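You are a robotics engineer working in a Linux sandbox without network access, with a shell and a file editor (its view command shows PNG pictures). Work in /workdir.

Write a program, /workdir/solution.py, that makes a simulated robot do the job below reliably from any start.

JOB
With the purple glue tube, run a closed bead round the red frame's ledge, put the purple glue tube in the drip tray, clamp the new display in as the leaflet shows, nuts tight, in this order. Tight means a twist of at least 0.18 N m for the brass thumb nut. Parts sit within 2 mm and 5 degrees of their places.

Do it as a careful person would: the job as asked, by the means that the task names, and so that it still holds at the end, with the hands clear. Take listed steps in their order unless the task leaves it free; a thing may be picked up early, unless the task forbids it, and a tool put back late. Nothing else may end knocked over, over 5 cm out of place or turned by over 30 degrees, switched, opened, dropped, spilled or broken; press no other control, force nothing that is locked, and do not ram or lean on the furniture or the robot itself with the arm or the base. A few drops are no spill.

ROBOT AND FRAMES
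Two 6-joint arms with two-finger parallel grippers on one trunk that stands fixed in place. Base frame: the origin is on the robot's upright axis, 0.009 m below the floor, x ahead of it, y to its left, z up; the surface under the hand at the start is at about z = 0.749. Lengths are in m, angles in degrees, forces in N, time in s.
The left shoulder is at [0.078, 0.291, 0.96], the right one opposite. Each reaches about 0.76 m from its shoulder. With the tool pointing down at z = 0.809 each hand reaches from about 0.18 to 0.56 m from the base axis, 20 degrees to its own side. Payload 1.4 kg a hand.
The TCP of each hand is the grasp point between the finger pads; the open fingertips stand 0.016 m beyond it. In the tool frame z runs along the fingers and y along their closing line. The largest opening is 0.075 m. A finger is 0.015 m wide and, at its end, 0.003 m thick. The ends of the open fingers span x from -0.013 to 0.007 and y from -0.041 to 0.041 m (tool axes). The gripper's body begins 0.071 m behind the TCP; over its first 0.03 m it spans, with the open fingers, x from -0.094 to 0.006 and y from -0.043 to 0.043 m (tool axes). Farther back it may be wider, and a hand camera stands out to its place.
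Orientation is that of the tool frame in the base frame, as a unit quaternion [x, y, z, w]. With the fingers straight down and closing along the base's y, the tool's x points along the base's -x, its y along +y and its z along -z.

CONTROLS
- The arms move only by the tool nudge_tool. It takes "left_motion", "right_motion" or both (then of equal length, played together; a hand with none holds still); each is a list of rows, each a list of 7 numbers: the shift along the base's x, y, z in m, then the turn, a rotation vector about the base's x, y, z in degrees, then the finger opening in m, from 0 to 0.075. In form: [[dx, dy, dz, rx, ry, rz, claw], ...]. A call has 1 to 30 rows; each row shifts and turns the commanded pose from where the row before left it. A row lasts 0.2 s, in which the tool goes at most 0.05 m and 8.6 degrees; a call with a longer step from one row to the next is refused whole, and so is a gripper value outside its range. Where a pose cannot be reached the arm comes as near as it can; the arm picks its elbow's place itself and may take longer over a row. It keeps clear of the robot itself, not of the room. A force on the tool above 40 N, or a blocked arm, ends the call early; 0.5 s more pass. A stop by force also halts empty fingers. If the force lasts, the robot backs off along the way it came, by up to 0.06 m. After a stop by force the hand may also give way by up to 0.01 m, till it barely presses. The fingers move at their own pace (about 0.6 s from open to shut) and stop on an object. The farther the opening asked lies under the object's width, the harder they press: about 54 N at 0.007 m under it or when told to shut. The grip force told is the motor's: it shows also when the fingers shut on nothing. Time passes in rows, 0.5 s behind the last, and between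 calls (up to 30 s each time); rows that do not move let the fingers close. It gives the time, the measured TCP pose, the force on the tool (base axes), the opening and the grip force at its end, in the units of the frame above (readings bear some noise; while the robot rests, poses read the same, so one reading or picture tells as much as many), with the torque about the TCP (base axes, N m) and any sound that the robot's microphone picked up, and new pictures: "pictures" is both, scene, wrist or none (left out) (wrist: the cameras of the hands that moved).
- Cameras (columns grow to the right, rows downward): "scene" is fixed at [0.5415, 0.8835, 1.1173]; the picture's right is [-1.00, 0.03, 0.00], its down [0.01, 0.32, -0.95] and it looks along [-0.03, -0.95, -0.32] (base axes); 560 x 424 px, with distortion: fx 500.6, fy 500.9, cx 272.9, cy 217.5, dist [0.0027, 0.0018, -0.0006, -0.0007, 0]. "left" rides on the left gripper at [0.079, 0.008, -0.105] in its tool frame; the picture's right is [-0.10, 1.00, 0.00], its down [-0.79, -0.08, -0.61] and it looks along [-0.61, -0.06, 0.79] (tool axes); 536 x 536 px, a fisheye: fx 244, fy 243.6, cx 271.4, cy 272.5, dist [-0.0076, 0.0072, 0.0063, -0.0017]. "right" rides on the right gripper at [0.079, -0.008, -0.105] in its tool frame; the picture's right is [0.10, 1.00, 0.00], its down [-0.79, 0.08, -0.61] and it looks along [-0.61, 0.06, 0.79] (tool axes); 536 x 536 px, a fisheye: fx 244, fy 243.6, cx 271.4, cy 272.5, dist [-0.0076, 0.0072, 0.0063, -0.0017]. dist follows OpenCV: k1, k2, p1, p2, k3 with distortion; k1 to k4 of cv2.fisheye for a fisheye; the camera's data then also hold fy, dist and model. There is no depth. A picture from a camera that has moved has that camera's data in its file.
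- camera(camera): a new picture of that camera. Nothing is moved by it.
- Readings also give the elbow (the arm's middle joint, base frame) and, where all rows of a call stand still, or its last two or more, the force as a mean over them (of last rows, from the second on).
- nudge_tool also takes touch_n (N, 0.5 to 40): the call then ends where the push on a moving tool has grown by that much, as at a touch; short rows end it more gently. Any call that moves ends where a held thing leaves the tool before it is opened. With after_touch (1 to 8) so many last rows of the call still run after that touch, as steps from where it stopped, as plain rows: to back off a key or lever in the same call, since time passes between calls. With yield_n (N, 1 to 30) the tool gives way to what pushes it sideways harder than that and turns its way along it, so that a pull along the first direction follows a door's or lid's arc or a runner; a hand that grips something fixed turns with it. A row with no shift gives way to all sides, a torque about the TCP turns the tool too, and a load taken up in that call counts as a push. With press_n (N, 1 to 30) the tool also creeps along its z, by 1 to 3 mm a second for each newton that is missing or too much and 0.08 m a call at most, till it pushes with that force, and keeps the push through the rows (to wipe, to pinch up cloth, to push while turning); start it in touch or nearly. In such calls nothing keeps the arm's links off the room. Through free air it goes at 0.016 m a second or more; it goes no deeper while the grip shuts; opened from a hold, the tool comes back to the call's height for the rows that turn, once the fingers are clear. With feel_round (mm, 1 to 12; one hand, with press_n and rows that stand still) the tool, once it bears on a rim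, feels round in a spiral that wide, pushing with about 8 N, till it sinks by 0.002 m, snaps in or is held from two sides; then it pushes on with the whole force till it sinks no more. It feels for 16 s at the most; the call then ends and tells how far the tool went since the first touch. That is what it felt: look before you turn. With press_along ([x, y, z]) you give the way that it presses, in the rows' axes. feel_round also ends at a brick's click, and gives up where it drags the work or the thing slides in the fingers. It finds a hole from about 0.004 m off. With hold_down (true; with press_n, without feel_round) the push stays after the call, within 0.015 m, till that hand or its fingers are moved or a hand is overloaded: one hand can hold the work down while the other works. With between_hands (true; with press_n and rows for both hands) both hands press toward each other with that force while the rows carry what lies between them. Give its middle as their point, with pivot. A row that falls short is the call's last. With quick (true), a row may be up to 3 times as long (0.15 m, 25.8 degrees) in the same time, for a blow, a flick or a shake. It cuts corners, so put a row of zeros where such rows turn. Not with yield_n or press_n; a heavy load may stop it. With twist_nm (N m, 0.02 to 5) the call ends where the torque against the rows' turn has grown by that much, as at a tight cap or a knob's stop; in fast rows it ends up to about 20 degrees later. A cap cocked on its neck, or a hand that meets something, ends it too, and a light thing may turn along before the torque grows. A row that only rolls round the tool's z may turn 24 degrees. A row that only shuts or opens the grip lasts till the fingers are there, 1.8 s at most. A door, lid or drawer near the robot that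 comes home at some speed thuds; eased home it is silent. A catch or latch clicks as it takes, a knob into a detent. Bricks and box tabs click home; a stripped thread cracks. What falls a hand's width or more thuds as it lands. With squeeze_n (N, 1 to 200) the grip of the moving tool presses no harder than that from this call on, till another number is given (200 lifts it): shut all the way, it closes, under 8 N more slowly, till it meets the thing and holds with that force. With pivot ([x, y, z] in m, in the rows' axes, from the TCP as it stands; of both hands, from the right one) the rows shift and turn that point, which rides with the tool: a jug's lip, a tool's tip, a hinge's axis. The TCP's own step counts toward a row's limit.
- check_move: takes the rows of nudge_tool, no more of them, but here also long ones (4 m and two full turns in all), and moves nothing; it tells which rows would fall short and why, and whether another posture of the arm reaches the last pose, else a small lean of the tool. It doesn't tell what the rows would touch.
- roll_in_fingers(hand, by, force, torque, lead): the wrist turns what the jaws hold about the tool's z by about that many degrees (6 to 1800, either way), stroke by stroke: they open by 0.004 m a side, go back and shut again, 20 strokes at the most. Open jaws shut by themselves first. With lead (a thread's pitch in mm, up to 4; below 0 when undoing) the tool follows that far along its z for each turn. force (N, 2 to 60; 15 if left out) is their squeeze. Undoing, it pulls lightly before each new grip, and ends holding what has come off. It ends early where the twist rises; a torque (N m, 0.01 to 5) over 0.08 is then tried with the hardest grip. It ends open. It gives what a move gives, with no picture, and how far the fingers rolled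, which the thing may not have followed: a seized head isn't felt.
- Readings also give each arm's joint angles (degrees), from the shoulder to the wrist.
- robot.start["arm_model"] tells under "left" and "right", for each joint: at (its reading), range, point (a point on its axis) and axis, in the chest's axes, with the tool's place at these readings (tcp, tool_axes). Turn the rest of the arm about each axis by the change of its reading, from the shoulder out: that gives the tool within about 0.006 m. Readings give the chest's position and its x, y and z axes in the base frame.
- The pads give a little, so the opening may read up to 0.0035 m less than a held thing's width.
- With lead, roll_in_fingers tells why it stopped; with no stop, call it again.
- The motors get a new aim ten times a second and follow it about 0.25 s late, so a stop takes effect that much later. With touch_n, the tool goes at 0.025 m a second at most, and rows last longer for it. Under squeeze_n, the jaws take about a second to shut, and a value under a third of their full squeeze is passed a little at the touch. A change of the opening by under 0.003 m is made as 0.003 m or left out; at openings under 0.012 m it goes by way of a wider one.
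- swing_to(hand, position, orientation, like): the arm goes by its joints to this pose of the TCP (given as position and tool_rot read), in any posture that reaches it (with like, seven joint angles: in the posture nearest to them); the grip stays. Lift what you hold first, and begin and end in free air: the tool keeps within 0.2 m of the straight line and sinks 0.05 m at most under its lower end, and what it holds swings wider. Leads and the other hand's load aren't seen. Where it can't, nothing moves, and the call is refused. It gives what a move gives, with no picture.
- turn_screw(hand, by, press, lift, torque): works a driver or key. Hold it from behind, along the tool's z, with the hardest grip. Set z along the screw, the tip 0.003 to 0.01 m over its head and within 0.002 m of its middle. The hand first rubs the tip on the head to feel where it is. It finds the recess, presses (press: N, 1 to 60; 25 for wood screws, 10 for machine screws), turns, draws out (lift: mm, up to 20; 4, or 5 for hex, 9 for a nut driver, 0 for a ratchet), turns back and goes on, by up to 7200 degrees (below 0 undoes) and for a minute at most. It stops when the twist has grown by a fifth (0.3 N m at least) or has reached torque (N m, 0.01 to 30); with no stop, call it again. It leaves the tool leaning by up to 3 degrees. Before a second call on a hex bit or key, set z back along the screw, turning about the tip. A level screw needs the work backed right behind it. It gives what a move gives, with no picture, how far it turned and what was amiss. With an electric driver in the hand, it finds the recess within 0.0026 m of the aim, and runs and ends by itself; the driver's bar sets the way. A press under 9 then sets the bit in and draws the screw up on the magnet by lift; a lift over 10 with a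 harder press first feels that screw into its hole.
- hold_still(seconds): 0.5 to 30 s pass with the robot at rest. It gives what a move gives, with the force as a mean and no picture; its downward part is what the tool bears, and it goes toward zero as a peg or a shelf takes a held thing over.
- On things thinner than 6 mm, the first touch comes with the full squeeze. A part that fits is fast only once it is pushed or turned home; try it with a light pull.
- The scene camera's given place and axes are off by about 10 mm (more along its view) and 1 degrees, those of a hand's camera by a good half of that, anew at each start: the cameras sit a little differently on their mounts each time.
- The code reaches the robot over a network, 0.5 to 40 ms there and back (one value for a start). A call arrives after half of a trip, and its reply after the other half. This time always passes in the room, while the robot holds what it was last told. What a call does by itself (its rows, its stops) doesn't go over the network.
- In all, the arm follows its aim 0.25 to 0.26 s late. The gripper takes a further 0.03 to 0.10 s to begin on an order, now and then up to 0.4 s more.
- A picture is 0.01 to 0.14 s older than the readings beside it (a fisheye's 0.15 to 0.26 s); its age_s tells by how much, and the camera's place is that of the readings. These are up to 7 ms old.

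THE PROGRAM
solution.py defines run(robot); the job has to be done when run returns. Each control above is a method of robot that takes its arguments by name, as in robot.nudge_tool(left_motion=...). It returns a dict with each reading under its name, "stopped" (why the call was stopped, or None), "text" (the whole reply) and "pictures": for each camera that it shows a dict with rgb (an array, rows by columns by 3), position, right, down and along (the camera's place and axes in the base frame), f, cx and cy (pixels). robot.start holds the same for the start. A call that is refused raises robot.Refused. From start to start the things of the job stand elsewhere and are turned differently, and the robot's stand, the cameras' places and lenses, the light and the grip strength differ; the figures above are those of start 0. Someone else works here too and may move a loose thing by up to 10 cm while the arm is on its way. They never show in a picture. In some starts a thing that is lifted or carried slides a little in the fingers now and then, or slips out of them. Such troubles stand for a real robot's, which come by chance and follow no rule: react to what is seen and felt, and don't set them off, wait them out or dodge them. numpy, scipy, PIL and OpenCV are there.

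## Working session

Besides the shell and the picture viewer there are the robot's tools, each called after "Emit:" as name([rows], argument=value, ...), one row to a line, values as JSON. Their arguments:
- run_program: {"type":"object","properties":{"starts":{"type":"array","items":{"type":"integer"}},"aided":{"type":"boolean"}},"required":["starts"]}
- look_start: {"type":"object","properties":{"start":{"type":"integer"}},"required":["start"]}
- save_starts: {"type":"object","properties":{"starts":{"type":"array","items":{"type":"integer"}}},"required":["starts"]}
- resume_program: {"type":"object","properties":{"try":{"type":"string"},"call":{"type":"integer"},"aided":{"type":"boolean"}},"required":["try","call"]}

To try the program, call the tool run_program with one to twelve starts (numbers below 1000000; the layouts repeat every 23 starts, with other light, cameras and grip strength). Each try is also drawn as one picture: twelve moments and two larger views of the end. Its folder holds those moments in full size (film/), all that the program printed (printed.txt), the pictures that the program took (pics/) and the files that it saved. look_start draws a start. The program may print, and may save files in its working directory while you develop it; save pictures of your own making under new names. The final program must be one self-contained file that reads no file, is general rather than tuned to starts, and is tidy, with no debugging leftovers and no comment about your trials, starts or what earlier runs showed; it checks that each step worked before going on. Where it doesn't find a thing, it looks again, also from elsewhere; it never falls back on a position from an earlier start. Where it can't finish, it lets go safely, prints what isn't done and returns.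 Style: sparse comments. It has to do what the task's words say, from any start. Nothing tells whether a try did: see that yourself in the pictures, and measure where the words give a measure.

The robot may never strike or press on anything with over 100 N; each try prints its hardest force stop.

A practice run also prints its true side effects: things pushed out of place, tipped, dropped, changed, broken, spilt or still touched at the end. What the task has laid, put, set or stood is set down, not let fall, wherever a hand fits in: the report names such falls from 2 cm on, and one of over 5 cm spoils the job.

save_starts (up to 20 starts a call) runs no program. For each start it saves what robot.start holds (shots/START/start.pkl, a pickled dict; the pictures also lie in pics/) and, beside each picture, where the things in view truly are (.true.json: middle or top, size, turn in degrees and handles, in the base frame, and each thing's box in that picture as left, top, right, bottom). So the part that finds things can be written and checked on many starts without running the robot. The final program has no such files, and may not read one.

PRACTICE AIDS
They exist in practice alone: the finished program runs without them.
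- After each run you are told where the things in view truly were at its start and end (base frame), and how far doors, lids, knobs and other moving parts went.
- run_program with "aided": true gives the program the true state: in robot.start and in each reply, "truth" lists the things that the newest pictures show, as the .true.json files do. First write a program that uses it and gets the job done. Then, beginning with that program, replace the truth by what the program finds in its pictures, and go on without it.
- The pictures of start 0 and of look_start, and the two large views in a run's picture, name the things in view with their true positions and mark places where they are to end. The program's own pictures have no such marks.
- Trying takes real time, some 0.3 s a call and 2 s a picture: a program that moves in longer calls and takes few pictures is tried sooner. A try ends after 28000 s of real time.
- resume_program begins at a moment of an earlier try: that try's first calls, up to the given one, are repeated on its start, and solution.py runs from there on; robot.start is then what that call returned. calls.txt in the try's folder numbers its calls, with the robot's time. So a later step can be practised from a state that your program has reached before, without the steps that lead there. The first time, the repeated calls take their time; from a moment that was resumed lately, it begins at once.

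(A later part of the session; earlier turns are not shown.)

```bash
cd /workdir; cat src/hands.py src/look.py
```

```text
# ------------------------------------------------------- picking and placing

class Handler(Lookout):
    """Takes things up and sets them down."""

    def holds(self, thing, now=True):
        """The ways in which a thing is or can be held, cheapest first."""
        if now and thing.in_hand:
            return [(0, thing.hand, inv(thing.hold))]
        options = [(effort + 0.6 * self.cost(arm, thing.pose @ grasp, thing.gape), arm, grasp)
                   for arm, (effort, grasp) in itertools.product(self.arms, thing.grasps())]
        return [(cost, arm, grasp) for cost, arm, grasp in sorted(options, key=first)
                if cost < np.inf and arm.solve(thing.approach(grasp, 0.035)) is not None]

    def choose(self, holds, use):
        """The best of the holds with its whole cost, given the cost of using the thing so."""
        best = np.inf, None, None
        for cost, arm, grasp in holds:
            if cost < best[0]:
                best = min(best, (cost + use(arm, grasp), arm, grasp), key=first)
        return best

    def pick(self, thing, use):
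        """Get a thing in hand in a way that serves its use, setting it down in between where it takes that."""
        if thing.lost:
            self.search(thing)
        cost, arm, grasp = self.choose(self.holds(thing), use)
        if not arm:
            self.shunt(thing, use)
            cost, arm, grasp = self.choose(self.holds(thing), use)
        if not arm:
            raise Setback(f"no hand can get at the {thing.name}")
        print(f"choose {thing.name} {arm.side} cost {cost:.1f} q", arm.load is None and deg(arm.solve(thing.pose @ grasp)).round())  #DEV
        self.take(thing, arm, grasp)
        return arm

    def take(self, thing, arm, grasp):
        if arm.load is thing:
            return
        arm.claw = OPEN
        self.park(self.other(arm))
        views = self.glances(arm, thing.centre, max(0.04, thing.size), 1, [apply(thing.approach(grasp, 0.035), arm.mount[:3, 3])])
        self.refit(thing, views, (4, 4, 1, 1, 1, thing.spread[5]))
        self.travel(arm, thing.approach(grasp, 0.035))
        self.refit(thing, [view := self.look(arm)], thing.nearby * np.array([3, 3, 1, 1, 1, 3]))
        self.refit(thing, [*views, view], thing.nearby * np.array(thing.spread))
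        arm.claw = thing.gape
        arm.glide(thing.approach(grasp, 0.014))
        arm.settle(thing.approach(grasp, 0.012), within=(1.5, 1.5, 2, 2, 2, 2))
        self.refit(thing, [self.look(arm)], thing.nearby * np.array([2, 2, 0.3, 0.5, 0.5, 1]))
        arm.ease(thing.pose @ grasp, within=(1.2, 1.2, 0.8, 1.2, 1.2, 1.5))
        hold = thing.held(arm.tool)
        arm.clasp(8)
        arm.grip(0, 2, squeeze_n=thing.squeeze)
        print(f"gripped {thing.name} {arm.opening:.4f}", arm.reply[arm.side + "_finger_force"])  #DEV
        if not thing.fills(arm.opening):
            raise Setback(f"the fingers missed the {thing.name}")
        if thing.home is None:
            thing.home = thing.pose
        thing.hold, thing.hand, thing.seen, arm.load = hold, arm, [], thing
        arm.friction.forget(0.5)
        self.rise(arm, thing.lift, 0.025)

    def resting_places(self, thing):
        """Poses on free ground where a thing may be put for a while, the handiest first."""
        if thing is self.tube:
            yield from (pose(self.stand.pose[:3, 3] + Z * 0.013, rot(Z * turn)) for turn in rad(np.arange(0, 360, 10)))
            return
        free = self.ground.free((thing.pose if thing.home is None else thing.home)[:3, 3] if thing is self.plate else None)
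        spots = Ground.GRID[::4, ::4][free[::4, ::4] > 0.03] + Z * (self.table + 0.002)
        rim = studded(thing.solids, 0.012)
        for spot in sorted(spots, key=lambda spot: norm(spot - self.press.centre + X * 0.12)):
            for place in (moved(way, spot) for way in thing.stances()):
                points = apply(place, rim)
                if free[self.ground.cells(points)].min() > 0.01 and self.room(points, thing) > 0.015:
                    yield place

    def shunt(self, thing, use):
        """Set a thing down where it can be taken up in a better way."""
        was, holds, plans, known = thing.pose, self.holds(thing)[:40], [], {}
        for place in itertools.islice(self.resting_places(thing), 60):
            cost, arm, grasp = self.choose(holds, lambda arm, grasp: self.turned(arm, thing, place, grasp, known)[0])
            if arm and len(plans) < 6:
                thing.pose = place
                cost += self.choose(self.holds(thing, False), use)[0]
                thing.pose = was
                if cost < np.inf:
                    plans.append((cost, arm, grasp, place))
        if plans:
            _, arm, grasp, place = min(plans, key=first)
            print("shunt", len(plans), arm.side, place[:3, 2:].T.ravel() * 100)  #DEV
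            self.take(thing, arm, grasp)
            self.set_down(arm, self.turned(arm, thing, place, inv(thing.hold), {})[1])

    def turned(self, arm, thing, goal, grasp, known):
        """The cheapest of the ways round that a thing can go into its place, with its cost."""
        options = []
        for turn in rad(thing.turns):
            T = goal @ pose(axes=rot(Z * turn))
            key = arm, *np.round(T @ grasp, 3).ravel()
            if key not in known:
                known[key] = self.cost(arm, T @ grasp, min(thing.width + 0.012, OPEN), thing)
                if arm.solve(moved(T @ grasp, Z * 0.02)) is None:
                    known[key] = np.inf
            options.append((known[key], T))
        return min(options, key=first)

    def bring(self, thing, goal):
        """Carry a thing to just above goal, watched by the other hand."""
        known = {}
        arm = self.pick(thing, lambda arm, grasp: self.turned(arm, thing, goal, grasp, known)[0])
        cost, goal = self.turned(arm, thing, goal, inv(thing.hold), {})
        print(f"bring cost {cost:.1f}", cost < np.inf and deg(arm.solve(goal @ inv(thing.hold))).round())  #DEV
        if cost == np.inf:
            raise Setback(f"the {thing.name} cannot reach its place as it is held")
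        self.travel(arm, moved(goal, Z * 0.016) @ inv(thing.hold))
        self.watch(arm, goal[:3, 3], 0.2, 35)
        self.measure(arm)
        self.close_in(arm, goal, 0.016)
        arm.glide(moved(goal, Z * 0.005) @ inv(thing.hold), 0.02)
        self.measure(arm)
        return arm, goal

    def close_in(self, arm, goal, height):
        """Lift a held thing that has strayed back to above its goal."""
        for _ in range(3):
            if norm(gap(arm.load.pose, goal)[:2]) > 0.009:
                self.rise(arm, 0.015)
                self.travel(arm, moved(goal, Z * height) @ inv(arm.load.hold))
                self.measure(arm)

    def align(self, arm, goal, within):
        """Steer the held thing to goal(), till the cameras agree that it is there."""
        thing = arm.load
        for slack in (1.2, 1.2, 1.3, 1.5, 1.8, 2.2):
            self.close_in(arm, goal(), 0.012)
            arm.settle(goal() @ inv(thing.hold), thing.hold[:3, 3], within, 16)
            self.measure(arm)
            miss = arm.miss(goal() @ inv(thing.hold), thing.hold[:3, 3], within)
            DEV.say("align", miss)  #DEV
            if norm(miss.reshape(2, 3), axis=1).max() < slack:
                return
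        raise Setback(f"the {thing.name} does not come to rest over its place")

    def release(self, arm, height=0.035, back=0.0):
        arm.load = None
        arm.grip(min(OPEN, arm.opening + 0.014), 3)
        arm.friction.forget(0.5)
        if back:
            arm.glide(arm.tool @ pose(-Z * back), 0.03, free=False)
        self.rise(arm, height)

    def check(self, thing, goal, within):
        """See that a thing that was let go lies in its place."""
        thing.pose = goal
        views = [self.anchor(arm) for arm in self.arms]
        self.refit(thing, views, (3, 3, 3, 2, 2, thing.spread[5]))
        print(f"check {thing.name}", gap(np.eye(4), inv(goal) @ thing.pose) / metric(np.ones(6)))  #DEV
        if not thing.near(goal, within):
            raise Setback(f"the {thing.name} does not sit right")

    def set_down(self, arm, place):
        thing = arm.load
        self.travel(arm, moved(place, Z * 0.02) @ inv(thing.hold))
        arm.glide(moved(place, Z * 0.004) @ inv(thing.hold), 0.02)
        arm.settle(place @ inv(thing.hold), within=(3, 3, 1.2, 3, 3, 3), tries=4, free=False)
        self.release(arm)


# ------------------------------------------------------------ finding things

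class Lookout(Bench):
    """Finds the things and keeps both arms calibrated on the press."""

    SURVEY = [(20, 0.25, 10), (15, 0.47, 25), (-12, 0.5, 30), (-40, 0.48, 25), (-55, 0.3, 5), (-15, 0.25, 5)]

    def __init__(self, robot):
        super().__init__(robot)
        self.frame = np.eye(4)
        self.fitted = []

    def look(self, arm):
        other = self.other(arm)
        joints = balls(other, other.q)[[4, 8, 10], :3]
        cube = box(*[(-0.035, 0.035)] * 3)
        view = arm.look().without(other.tool, gripper_solids(other.opening))
        return view.without(np.eye(4), [np.r_[a + cube, b + cube] for a, b in zip(joints, joints[1:])])

    def unloaded(self, view):
        for thing in filter(None, (arm.load for arm in self.arms)):
            view = view.without(thing.pose, thing.solids)
        return view

    def survey(self, arm):
        views = []
        for place in self.SURVEY:
            self.travel(arm, self.berth(arm, *place))
            views.append(self.unloaded(self.look(arm)))
        return views

    def glances(self, arm, target, radius, count, eyes=()):
        views, shown = [], target + circle(radius, count=8)
        for _ in range(count):
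            self.vantage(arm, target, shown, 0.15 + radius, afresh(target, [*eyes, *(view.pose[:3, 3] for view in views)], 50))
            views.append(self.unloaded(self.look(arm)))
        return views

    def watch(self, arm, target, distance, steep, coming=()):
        """Have the other hand's camera look on."""
        eye, shown = apply(arm.tool, arm.mount[:3, 3]), apply(self.press.pose, BASE_EDGES["at"][::15])
        self.vantage(self.other(arm), target, shown, distance, afresh(target, eye, steep), coming)

    def take_stock(self):
        for arm in self.arms:
            self.park(arm)
        everything = []
        for arm in self.arms:
            views = self.survey(arm)
            self.calibrate(arm, views)
            views += self.glances(arm, self.press.centre, 0.1, 3)
            self.calibrate(arm, views[-3:])
            self.park(arm)
            for view in views:
                view.pose = arm.place(view.q) @ arm.mount
            everything += views
        for thing in self.things[1:]:
            self.spot(thing, everything, BENCH, [thing.rest])
        self.ground = Ground(everything, self.table)
        self.posts = self.ground.posts
        for thing in (self.display, self.pad, self.tray, self.stand):
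            if not thing.lost:
                self.posts = self.posts[norm(self.posts - thing.centre, axis=1) > 0.15]
        if self.tube.lost:
            self.search(self.tube)
        self.floor = self.table + 0.006

    def calibrate(self, arm, views):
        seen = [(view, fits[0]) for view in views if (fits := self.press.candidates([view], BENCH + Z * (self.table - TABLE_Z), 2))]
        seen = [(view, fit) for view, fit in seen if fit.count > 150]
        if self.press.lost and seen:
            T = max((fit for _, fit in seen), key=counted).pose
            self.press.pose, self.press.lost = level(T), False
            self.table = T[2, 3] + TABLE_Z
        arm.sightings += [sighting(view, fit, 0.0005, rad(0.08)) for view, fit in seen]
        if not arm.sightings:
            raise Setback("the press with the red frame is not in sight")
        arm.calibrate(self.press.pose)

    def spot(self, thing, views, region, heights):
        rivals = [other for other in self.things if type(other) is type(thing) and other is not thing and not other.lost]
        fits = [fit for height in heights for fit in thing.candidates(views, region + Z * (self.table + height))
                if all(norm(gap(fit.pose, other.pose, Z * 0.007)[:3]) > 0.014 for other in rivals)]
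        if fits:
            thing.pose, thing.lost = thing.upright(max(fits, key=merit).pose), False
            DEV.tell(self, "spot", thing, max(fits, key=merit))  #DEV
        return bool(fits)

    def search(self, thing):
        """Look for a thing round its last place, then all over the bench."""
        heights = (0, 0.012, 0.024, 0.036) if thing.hand else (0, 0.012)
        free = [arm for arm in self.arms if not arm.load]
        if thing.pose is not None:
            target = np.r_[thing.centre[:2], self.table + 0.03]
            arm = min(self.arms, key=lambda arm: norm(target - arm.chain.foot) + 0.2 * (arm not in free))
            with contextlib.suppress(Setback):
                if self.spot(thing, self.glances(arm, target, 0.12, 4), around(target, 0.18), heights):
                    return
        if not self.spot(thing, [view for arm in free for view in self.survey(arm)], BENCH, heights):
            raise Setback(f"the {thing.name} is not in sight")

    def refit(self, thing, views, spread=None):
        fits = [thing.match(views, moved(thing.pose, shift), spread, prior=thing.pose) for shift in NEARBY]
        fit = max(fits, key=counted)
        DEV.tell(self, "refit", thing, fit)  #DEV
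        if not fit.good:
            thing.lost = True
            raise Setback(f"the {thing.name} is not where it was")
        thing.pose = thing.upright(fit.pose)

    def marks(self, eye):
        """The edges of the press as it now looks."""
        covered = self.plate in self.fitted
        parts = [BASE_EDGES]
        if not covered:
            parts.append(shifted(RIM if self.fitted else FRAME_EDGES, self.frame))
        if self.pad in self.fitted:
            T = inv(self.press.pose) @ self.fitted[-1].pose
            parts.append(shifted(plate_edges(apply(inv(T), eye)) if covered else PAD_EDGES, T))
        bare = [stud for k, stud in enumerate(STUDS) if all(nut.stud != k for nut in self.nuts)]
        if bare:
            parts.append(stud_edges(eye, 0.026 if covered else 0.005, bare))
        return np.concatenate(parts)

    def find_marks(self, view):
        fits = []
        for thing in self.things:
            if thing.hand and not thing.lost and thing not in self.fitted:
                view = view.without(thing.pose, thing.solids)
        for shift, reaches in [(0, (6, 3, 2)), *((shift, (10, 6, 3, 2)) for shift in NEARBY)]:
            fits.append(Fit([view], self.marks, moved(self.press.pose, shift), (5, 5, 5, 1, 1, 1), reaches, self.press.pose))
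            if fits[-1].support > 0.75:
                break
        return max(fits, key=counted)

    def anchor(self, arm):
        """A picture whose camera pose, and with it the hand's, is set right by the press."""
        view = self.look(arm)
        fit = self.find_marks(view)
        before = arm.tool  #DEV
        view.anchored = fit.support > 0.45 and fit.count * fit.support > 28
        if view.anchored:
            if fit.support > 0.65 and fit.count > 150 and all(abs(q - arm.q).max() > rad(15) for q, _, _ in arm.sightings):
                arm.sightings.append(sighting(view, fit, 0.0005, rad(0.08)))
                arm.calibrate(self.press.pose)
            arm.pin(sighting(view, fit), self.press.pose)
            view.pose = arm.tool @ arm.mount
        DEV.say(f"{'anchor' if fit.support > 0.55 else 'WEAK'} {arm.side} {fit.count} {fit.support:.2f}", gap(before, arm.tool)[:3] / MM); arm.log[-1] += (view.pose,)  #DEV
        return view

    def follow_frame(self, views):
        """The frame lies loose between its guides."""
        views = [self.unloaded(view) for view in views]
        fit = Fit(views, RIM if self.fitted else FRAME_EDGES, self.press.pose @ self.frame, (0.7, 0.7, 0.01, 0.01, 0.01, 0.4), (4, 2))
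        if fit.support > 0.6 and fit.count > 30:
            self.frame = inv(self.press.pose) @ fit.pose
        DEV.say(f"frame {fit.count} {fit.support:.2f}", gap(np.eye(4), self.frame)[[0, 1, 5]] * [1000, 1000, 57.3])  #DEV

    def measure(self, arm):
        """See with both cameras how the held thing sits in the hand."""
        thing = arm.load
        views = [self.anchor(self.other(arm)), self.anchor(arm)]
        if not any(view.anchored for view in views):
            raise Setback("the press cannot be made out")
        fit = thing.track([view.within(arm.tool) for view in views])
        told = copy.copy(fit); told.pose = arm.tool @ fit.pose; DEV.tell(self, f"measure{len(thing.seen)}", thing, told, arm.tool @ thing.hold)  #DEV
        if fit.support < 0.65 * thing.sure or fit.count < 15:
            raise Setback(f"the {thing.name} cannot be made out in the hand")
        thing.pose, thing.hold = arm.tool @ fit.pose, fit.pose
        if not self.fitted:
            self.follow_frame(views)
        return views
```

```bash
cd /workdir; cat src/things.py src/plan.py
```

```text
# ---------------------------------------------------- the things of the job

NEARBY = 0.005 * np.array([0 * X, X, -X, Y, -Y])


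def level(T):
    return pose(T[:3, 3], rot(Z * math.atan2(T[1, 0], T[0, 0])))


def merit(fit):
    return fit.support * fit.count ** 0.25


def blocks(*rows):
    """Rounded upright boxes from rows of (x, y, half x, half y, corner radius, bottom, top) in mm."""
    return np.array([[x, y, (low + high) / 2, a - r, b - r, (high - low) / 2, r] for x, y, a, b, r, low, high in rows]) * MM


def pinch(azimuth, tilt, clear, bite=0.007):
    """Tool pose whose fingertips end clear above a thing's underside and by bite past its middle."""
    height = clear + 0.007 * math.cos(tilt) + 0.006 * abs(math.sin(tilt))
    return pose(Z * height, facing(azimuth, tilt)) @ pose(Z * (bite - 0.016))


class Thing:
    """A thing of the job: how it looks, what room it takes and how it is held."""

    period, rest, size, sure = 180, 0.0, 0.05, 0.6
    spread, play, wobble = (6, 6, 8, 6, 6, 4), (2, 2, 2, 2, 2, 2), 0.0
    spots, tint = np.zeros((0, 3)), LIGHT
    squeeze, gape, weight, nearby, rigid = 12, OPEN, 0.0, 1.0, True

    def __init__(self, T=None):
        self.pose, self.lost = T, T is None
        self.home = self.hold = self.hand = None
        self.seen = []

    @property
    def centre(self):
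        return apply(self.pose, self.blocks[0, :3])

    @property
    def in_hand(self):
        return self.hand is not None and self.hand.load is self

    def distance(self, points):
        p = abs(apply(inv(self.pose), points)[:, None] - self.blocks[:, :3]) - self.blocks[:, 3:6]
        side = norm(np.maximum(p[..., :2], 0), axis=2) + np.minimum(p[..., :2].max(2), 0) - self.blocks[:, 6]
        outside = np.hypot(np.maximum(side, 0), np.maximum(p[..., 2], 0))
        return (outside + np.minimum(np.maximum(side, p[..., 2]), 0)).min()

    def near(self, T, within):
        return (abs(gap(np.eye(4), inv(T) @ self.pose)) < metric(within)).all()

    def coloured(self, views, T):
        shares = [np.zeros(0)]
        for view in views if len(self.spots) else []:
            uv = view.pixel(apply(T, self.spots))
            colour = view.sample(view.rgb, uv)[view.sees(uv)]
            shares.append(colour @ self.tint / (colour.mean(1) + 10))
        shares = np.concatenate(shares)
        self.shares = shares  #DEV
        return (shares < 0.15).sum() <= 0.25 * len(shares)

    def upright(self, T):
        return level(T) if T[2, 2] > math.cos(rad(self.wobble)) else T

    def match(self, views, guess, spread=None, reaches=(8, 4, 2), prior=None):
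        fit = Fit(views, self.edges, guess, self.spread if spread is None else spread, reaches, prior)
        close = min(norm(gap(view.pose, fit.pose)[:3]) for view in views) < 0.5
        fit.good = close and fit.support > self.sure and fit.count > 15 and self.coloured(views, fit.pose)
        return fit

    def polish(self, views, fit):
        """Hop out of a fit that has caught on other edges near by."""
        for _ in range(3):
            ray = unit(fit.pose[:3, 3] - views[-1].pose[:3, 3])
            hops = [0.003 * depth * ray + 0.25 * fit.pose[:3, :3] @ shift for depth in (0, 1, -1) for shift in NEARBY]
            best = max((self.match(views, moved(fit.pose, hop), self.play, (2.5, 2, 2), fit.pose) for hop in hops), key=counted)
            if best.count < 1.03 * fit.count + 2:
                break
            fit = best
        return fit

    def track(self, views):
        """The thing's pose in the hand, from views placed in the tool's frame."""
        fit = self.match(views, self.hold, self.play, (6, 3, 2))
        if fit.support < 0.8:
            swings = [pose(axes=rot(Y * angle)) for angle in rad([-30, -20, -12, -5, 5, 12, 20, 30])]
            slides = [pose(shift * far) for shift in NEARBY[1:, [0, 2, 1]] for far in (1, 2.5)]
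            other = max((self.match(views, T @ self.hold, self.play, (10, 5, 3, 2)) for T in swings + slides), key=counted)
            fit = other if other.count > 1.25 * fit.count else fit
        if not self.rigid:
            return fit
        fit, earlier, self.seen = self.polish(views, fit), self.seen[-6:], views
        if earlier:
            joint = self.polish(earlier + views, self.match(earlier + views, self.hold, self.play, (3, 2)))
            steady = self.match(views, joint.pose, np.full(6, 0.001), (2,))
            if steady.count > 0.87 * fit.count:
                fit, self.seen = steady, earlier + views
        return fit

    def seeds(self, views, ground, count):
        return scan(views, self.edges, ground, rad(np.arange(0, self.period, 5)), count)

    def candidates(self, views, ground, count=10):
        fits = [self.match(nearest(views, T @ pose(self.blocks[0, :3]), self.size), T) for T in self.seeds(views, ground, count)]
        return sorted((fit for fit in fits if fit.good), key=merit, reverse=True)

    def grasps(self):
        return [((tilt / 40) ** 2, pinch(rad(azimuth), rad(tilt), self.clear)) for azimuth in self.azimuths for tilt in self.tilts]

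    def stances(self):
        return [pose(axes=rot(Z * turn)) for turn in rad(np.arange(0, self.period, 30))]

    def approach(self, grasp, distance):
        return moved(self.pose @ grasp, Z * distance)

    def fills(self, opening):
        return -0.0045 < opening - self.width < 0.0012

    def held(self, tool):
        hold = inv(tool) @ self.pose
        middle = apply(hold, Z * inv(hold)[2, 3])
        return moved(hold, -Y * middle[1])


class Press(Thing):
    name, period, rest, sure = "press", 360, -TABLE_Z, 0.8
    spread = (20, 20, 30, 6, 6, 5)
    edges = PRESS_EDGES
    blocks = blocks((0, 0, 66, 112, 0, -12, 0), (0, 0, 36, 78, 8, 0, 6), *((x, y, 3, 3, 3, 0, 35) for x, y, _ in STUDS / MM))


class Tray(Thing):
    name = "drip tray"
    edges = TRAY_EDGES
    blocks = blocks((0, 0, 110, 42, 0, 0, 4), *((107 * s, 0, 3, 42, 0, 0, 18) for s in (1, -1)),
                    *((0, 40 * s, 110, 3, 0, 0, 18) for s in (1, -1)))


class Stand(Thing):
    name, period, size, sure = "glue stand", 1, 0.03, 0.33
    spread = (6, 6, 2, 0.1, 0.1, 1)
    edges = staticmethod(stand_edges)
    blocks = blocks((0, 0, 20, 20, 20, 0, 62), (0, 0, 35, 35, 35, 0, 5))


class Tube(Thing):
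    name, size, sure, lift = "glue tube", 0.02, 0.4, 0.09
    width, squeeze, gape, weight, rigid = 0.018, 8, 0.055, 0.4, False
    nearby = np.array([0.1, 1, 0.2, 1, 0.2, 0.5])
    spread, play = (5, 5, 5, 4, 4, 20), (4, 4, 3, 3, 3, 1)
    solids = TUBE_SOLIDS
    blocks = blocks((0, 0, 21, 12, 10, 22, 153), (0, 0, 3, 3, 3, 0, 22))
    sheathed, turns = True, (0,)

    def edges(self, eye):
        edges = np.concatenate([tube_outline(eye), tube_edges(eye)])
        return edges[edges["at"][:, 2] > 0.056 * self.sheathed]

    def seeds(self, views, ground, count):
        if self.sheathed:
            stands = scan(views, stand_edges, ground, np.zeros(1), 2)
            return [T @ pose(Z * 0.012, rot(Z * yaw)) for T in stands for yaw in rad([0, 45, 90, 135])]
        ways = itertools.product((0, 180), (96, 84), (0, 30, -30), (0.075, 0.083, 0.091))
        ways = [pose(-Z * 0.004, rot(Z * rad(turn)) @ rot(X * rad(pitch)) @ rot(Z * rad(roll))) @ pose(-Z * middle)
                for turn, pitch, roll, middle in ways]
        return [T @ way for T in purple_patches(views, ground + Z * 0.016) for way in ways]

    def grasps(self):
        turns, backs = (range(-30, 31, 15), [0]) if self.sheathed else (range(-90, 90, 15), [0.011])
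        return [(((tilt - 55) / 20) ** 2 + abs(turn) / 20, pose(Z * 0.095, facing(rad(side + turn), rad(tilt))) @ pose(-Z * back))
                for side in (0, 180) for turn in turns for tilt in (45, 55, 65, 75, 90) for back in backs]

    def approach(self, grasp, distance):
        T = self.pose @ grasp
        return moved(T, -1.6 * distance * unit(T[:3, 2] * [1, 1, 0.3]) if self.sheathed else Z * distance)

    def fills(self, opening):
        return 0.011 < opening < 0.045

    def held(self, tool):
        hold = super().held(tool)
        return hold @ pose(axes=rot(Z * self.sheathed * wrap(math.atan2(-hold[1, 0], hold[1, 1]), np.pi)))


class Display(Thing):
    name, period, rest = "display", 360, 0.012
    edges, solids = DISPLAY_EDGES, [DISPLAY_SOLID]
    blocks = blocks((0, 0, 34, 76.5, 8, 0, 3))
    spots, tint = circle(0.002, 0.003, (0, 0.062), 4), RED
    width, squeeze, weight, clear, lift = 0.068, 30, 0.6, -0.001, 0.03
    azimuths, tilts, turns = (-90, 90), range(-15, 46, 5), (0,)


class Pad(Thing):
    name, rest = "rubber pad", 0.012
    edges, solids = PAD_EDGES, [PAD_SOLID]
    blocks = blocks((0, 0, 28, 72, 0, 0, 8))
    spots, tint = rounded(0.02, 0.064, 0.008), ORANGE
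    width, squeeze, weight, clear, lift = 0.056, 22, 0.7, 0.002, 0.03
    azimuths, tilts, turns = (-90, 90), range(-15, 46, 5), (0, 180)


class Plate(Thing):
    name, rest, size, sure = "press plate", 0.012, 0.06, 0.55
    edges, solids = staticmethod(plate_edges), [SHEET, KNOB]
    blocks = blocks((0, 0, 62, 84, 0, 0, 8), (0, 0, 15, 15, 15, 8, 35))
    width, squeeze, gape, weight, clear, lift = 0.03, 40, 0.06, 2.5, 0.014, 0.035
    azimuths, tilts, turns = range(0, 360, 10), range(0, 56, 5), (0, 180)

    def stances(self):
        return [moved(T, Z * 0.009) for T in super().stances()]


class Nut(Thing):
    name, period, size, sure = "thumb nut", 1, 0.01, 0.42
    spread, play, wobble = (6, 6, 6, 10, 10, 0.01), (2, 2, 2, 0.5, 0.5, 0.01), 13
    edges, solids = staticmethod(nut_edges), [NUT_SOLID]
    blocks = blocks((0, 0, 13, 13, 13, 0, 14))
    spots, tint = circle(0.007, 0.011, count=8), BRASS
    width, squeeze, gape, weight, clear, lift = 0.026, 30, 0.042, 0.5, 0.003, 0.03
    turns = range(0, 360, 15)
    stud = None

    @staticmethod
    def on_rim(heading):
        return pose(Z * 0.0125, rot(Z * rad(heading)) @ rot(Y * rad(90))) @ pose(-Z * 0.009)

    def seeds(self, views, ground, count):
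        ways = [np.eye(4)]
        if self.home is not None:
            ways += [*map(self.on_rim, range(0, 360, 30)), pose(Z * 0.014, rot(Y * np.pi))]
        return [T @ way for T in super().seeds(views, ground, count) for way in ways]

    def stances(self):
        return [np.eye(4), *map(self.on_rim, range(45, 360, 90) if self.pose[2, 2] < -0.5 else ())]

    def grasps(self):
        usual = itertools.product(self.turns, (0, 10, 20, 30, 40, 46, 50, 55, 60, 75, 90, 110, 130, 143, -130), [0.007])
        far = itertools.product(range(0, 360, 4), (46, 49, 52, 54), [0.003])
        return [(min(abs(tilt) / 40, 1.5) ** 2 + 500 * (0.007 - bite), pinch(rad(azimuth), rad(tilt), self.clear, bite))
                for azimuth, tilt, bite in (*usual, *far)]


# --------------------------------------------------------- keeping in the clear

def studded(solids, spacing):
    """Points about that far apart on the edges and across the faces of convex solids."""
    points = []
    for solid in solids:
        a, b = solid[ConvexHull(solid).simplices[:, [[0, 1], [1, 2], [2, 0]]].reshape(-1, 2).T]
        points.append(np.linspace(a, b, 25).reshape(-1, 3))
    points = np.concatenate([*solids, *points])
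    return points[np.unique(np.round(points / spacing), axis=0, return_index=True)[1]]


@functools.cache
def hand_points(opening):
    solids = gripper_solids(opening) + [np.r_[np.eye(3), -np.eye(3)] * 0.018 + [0.088, 0, -0.117]]
    fine = studded(solids, 0.005)
    return np.r_[studded(solids, 0.018), fine[fine[:, 2] > -0.01]]


def balls(arm, q):
    """The arm as spheres: rows of centre and radius."""
    (shoulder, elbow, wrist, knuckle), T = arm.chain.links(q)
    hand = apply(T, np.array([[-44, 0, -125], [-44, 0, -75], [-15, 0, -30], [0, 0, 0], [35, 0, -117], [88, 0, -117]]) * MM)
    centres = np.r_[np.linspace(shoulder, elbow, 5), np.linspace(elbow, wrist, 5)[1:], [knuckle], hand]
    return np.c_[centres, np.array([55, 45, 45, 45, 55, 45, 45, 45, 50, 50, 40, 62, 45, 30, 15, 22]) * MM]


def apart(a, b):
    return (cdist(a[:, :3], b[:, :3]) - a[:, 3:] - b[:, 3]).min()


class Trunk(Thing):
    blocks = blocks((20, 0, 95, 400, 0, 800, 905), (0, 0, 45, 45, 45, 0, 1600), (60, 300, 55, 55, 55, 800, 1000), (60, -300, 55, 55, 55, 800, 1000))


def strain(q):
    """Cost of a posture: a stretched elbow is hard to steer finely, and joints need room to their stops."""
    return (max(0, -deg(q[2]) - 25) / 20) ** 2 + 4 * np.exp(-deg(np.minimum(q - Chain.LOW, Chain.HIGH - q)) / 4).sum()


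def afresh(target, eyes, steep):
    """Rates lines of sight: unlike those from the given eyes, and about so steep."""
    before = unit(np.reshape(eyes, (-1, 3)) - target)
    return lambda back: 3 * max((before @ back) ** 2, default=0) + ((deg(math.asin(back[2])) - steep) / 20) ** 2 + 20 * max(0, 0.42 - back[2])


class Bench:
    """The two arms, what is known of the things, and safe ways among them."""

    def __init__(self, robot):
        self.arms = [Arm(robot, side) for side in ("left", "right")]
        self.trunk = Trunk(np.eye(4))
        self.press, self.tray, self.stand = Press(), Tray(), Stand()
        self.tube, self.display, self.pad, self.plate = Tube(), Display(), Pad(), Plate()
        self.nuts = [Nut() for _ in STUDS]
        self.things = [self.press, self.stand, self.tube, self.tray, self.display, self.pad, self.plate, *self.nuts]
        self.table = 0.74
        self.floor = self.table + 0.175
        self.ground, self.posts = None, np.zeros((0, 3))

    def other(self, arm):
        return self.arms[arm is self.arms[0]]

    def room(self, points, *ignored):
        """The least distance from the points to the things on the bench."""
        low, high = points.min(0) - 0.17, points.max(0) + 0.17
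        near = [thing for thing in self.things if not thing.lost and thing not in ignored
                and ((low < thing.centre) & (thing.centre < high)).all()]
        return min([0.04, *(thing.distance(points) for thing in near)])

    def cost(self, arm, T, opening, *ignored):
        """How awkward a working pose is; infinite where the hand cannot be."""
        q = arm.solve(T)
        if q is None or self.trunk.distance(balls(arm, q)[8:, :3]) < 0.06:
            return np.inf
        points = apply(T, hand_points(opening))
        room = self.room(points, *ignored)
        tips = hand_points(opening)[:, 2] > 0
        if room < 0 or points[tips, 2].min() < self.table - 0.005:
            return np.inf
        room = min(room, points[~tips, 2].min() - self.table)
        crowd = (cdist(self.posts[:, :2], points[points[:, 2] < self.table + 0.13, :2]) < 0.025).any(0).sum()
        return strain(q) + (0.006 / (room + 0.002)) ** 2 + min(3, crowd / 20) if room > 0 else np.inf

    def bulk(self, arm):
        load = [apply(arm.load.hold, studded(arm.load.solids, 0.012))] if arm.load else []
        return np.concatenate([hand_points(round(arm.opening, 2)), *load])

    def leeway(self, arm, q, bulk):
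        """Room to spare for an arm that passes through a posture."""
        points, other = apply(arm.place(q), bulk), self.other(arm)
        return min(self.room(points, arm.load), points[:, 2].min() - self.floor,
                   self.trunk.distance(balls(arm, q)[8:, :3]) - 0.05, apart(balls(arm, q), balls(other, other.q)) - 0.02)

    def route(self, arm, goal):
        """The lowest way to a posture that keeps clear: up, across and down."""
        bulk, ends = self.bulk(arm), [arm.tool, arm.place(goal)]
        wanted = min(0.018, *(self.leeway(arm, q, bulk) - 0.002 for q in (arm.q, goal)))
        best = -np.inf, None

        def raised(T, level):
            rise = max(0, level - T[2, 3])
            inward = unit((arm.chain.foot - T[:3, 3]) * [1, 1, 0])
            options = (arm.solve(moved(T, rise * (Z + pull * inward))) for pull in (0, 0.3, 0.6, 1))
            return min((q for q in options if q is not None), key=lambda q: max(strain(q), 2), default=None)

        for level in min(T[2, 3] for T in ends) + np.array([0, 0.025, 0.05, 0.08, 0.12, 0.17, 0.23]):
            stops = [arm.q, *(raised(T, level) for T in ends if level > T[2, 3] + 0.005), goal]
            if any(q is None for q in stops):
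                continue
            path = np.concatenate([np.linspace(a, b, 2 + int(abs(b - a).max() / rad(2.5))) for a, b in zip(stops, stops[1:])])
            places = np.array([arm.place(q)[:3, 3] for q in path])
            needed = np.minimum(0.018, wanted + 0.3 * cdist(places, places[[0, -1]]).min(1))
            spare = min(self.leeway(arm, q, bulk) - need for q, need in zip(path, needed))
            if spare > best[0]:
                best = spare, stops[1:]
            if spare >= 0:
                break
        return best

    def travel(self, arm, T):
        goal, other = arm.reach(T), self.other(arm)
        spare, stops = self.route(arm, goal)
        if (spare < 0 or apart(balls(arm, goal), balls(other, other.q)) < 0.03) and not other.load and not self.parked(other):
            self.run(other, self.route(other, other.reach(self.berth(other))))
            spare, stops = self.route(arm, goal)
        self.run(arm, (spare, stops))

    def run(self, arm, route):
        spare, stops = route
        spare < 0 and print(f"   route {arm.side} spare {spare * 1000:.0f}")  #DEV
        if spare < -0.012:
            raise Setback(f"no clear way for the {arm.side} arm")
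        arm.local = arm.local * math.exp(-abs(stops[-1] - arm.q).max() / rad(30))
        for q in stops:
            arm.trace([q], speed=0.5 if arm.load else 0.9)
            if arm.tool[2, 3] < self.table + (0.3 if arm.load else 0.15):
                arm.catch_up(q)

    def berth(self, arm, azimuth=35, radius=0.25, tilt=10):
        azimuth = rad(azimuth) * np.sign(arm.chain.foot[1])
        return pose(arm.chain.foot + rot(Z * azimuth) @ [radius, 0, 0.04], facing(azimuth, rad(tilt)))

    def parked(self, arm):
        return norm(gap(arm.tool, self.berth(arm))[:3]) < 0.04

    def park(self, arm):
        if not self.parked(arm):
            self.travel(arm, self.berth(arm))

    def rise(self, arm, height, speed=0.04):
        """Go straight up, or as straight as the arm's reach allows."""
        inward = unit((arm.chain.foot - arm.tool[:3, 3]) * [1, 1, 0])
        goals = [moved(arm.tool, height * (Z + pull * inward)) for pull in (0, 0.15, 0.4, 1)]
        path = next(([q for q in map(arm.solve, line(arm.tool, T, 0.2 * speed)) if q is not None]
                     for T in goals if arm.solve(T) is not None), None)
        path = path or [arm.q - (JOINTS == 1) * height / 0.45]
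        arm.trace(path, free=False)
        arm.catch_up(path[-1])

    def vantage(self, arm, target, shown, distance, dislike, coming=()):
        """Bring a hand's camera to where it has a clear view of the target, from the side least disliked."""
        other, bulk, options = self.other(arm), self.bulk(arm), []
        lens = arm.lens.without(np.eye(4), gripper_solids(arm.opening if arm.load else arm.claw))
        for turn, tilt in itertools.product(range(-100, 101, 20), range(-32, 81, 16)):
            axes = facing(arm.bearing(target) + rad(turn), rad(tilt))
            for low, aside in [*itertools.product((-2, 13), (0, 24, -24)), (26, 0), (38, 0)]:
                back = -axes @ rot(X * rad(aside)) @ rot(-Y * rad(low)) @ Z
                rating = dislike(back) + abs(aside) / 100
                for scale in (1, 1.2, 1.45, 1.8, 2.3):
                    T = pose(target + back * distance * scale - axes @ arm.mount[:3, 3], axes)
                    q = arm.solve(T)
                    if q is not None:
                        seen = lens.sees(lens.pixel(apply(inv(T), [target, *shown])))
                        effort = strain(q) / 3 + abs(q - arm.q).max() / 4
                        options.append((rating + effort + 2 * scale - 8 * seen.mean() - 8 * seen[0], q, T))
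        screen = apply(other.tool, hand_points(round(other.opening, 2)))
        busy = np.concatenate([balls(other, q) for q in (other.q, *coming)])
        for _, q, T in sorted(options, key=first):
            sight = np.linspace(apply(T, arm.mount[:3, 3]), target, 30)[:-4]
            if (apart(balls(arm, q), busy) > 0.045 and self.leeway(arm, q, bulk) > 0.025 and cdist(sight, screen).min() > 0.014
                    and apart(np.c_[sight, np.zeros(len(sight))], balls(other, other.q)[:11]) > 0.01
                    and self.room(sight, self.tube, other.load) > 0.002):
                route = self.route(arm, q)
                if route[0] >= 0:
                    return self.run(arm, route)
        raise Setback(f"the {arm.side} camera finds no place to look from")
```

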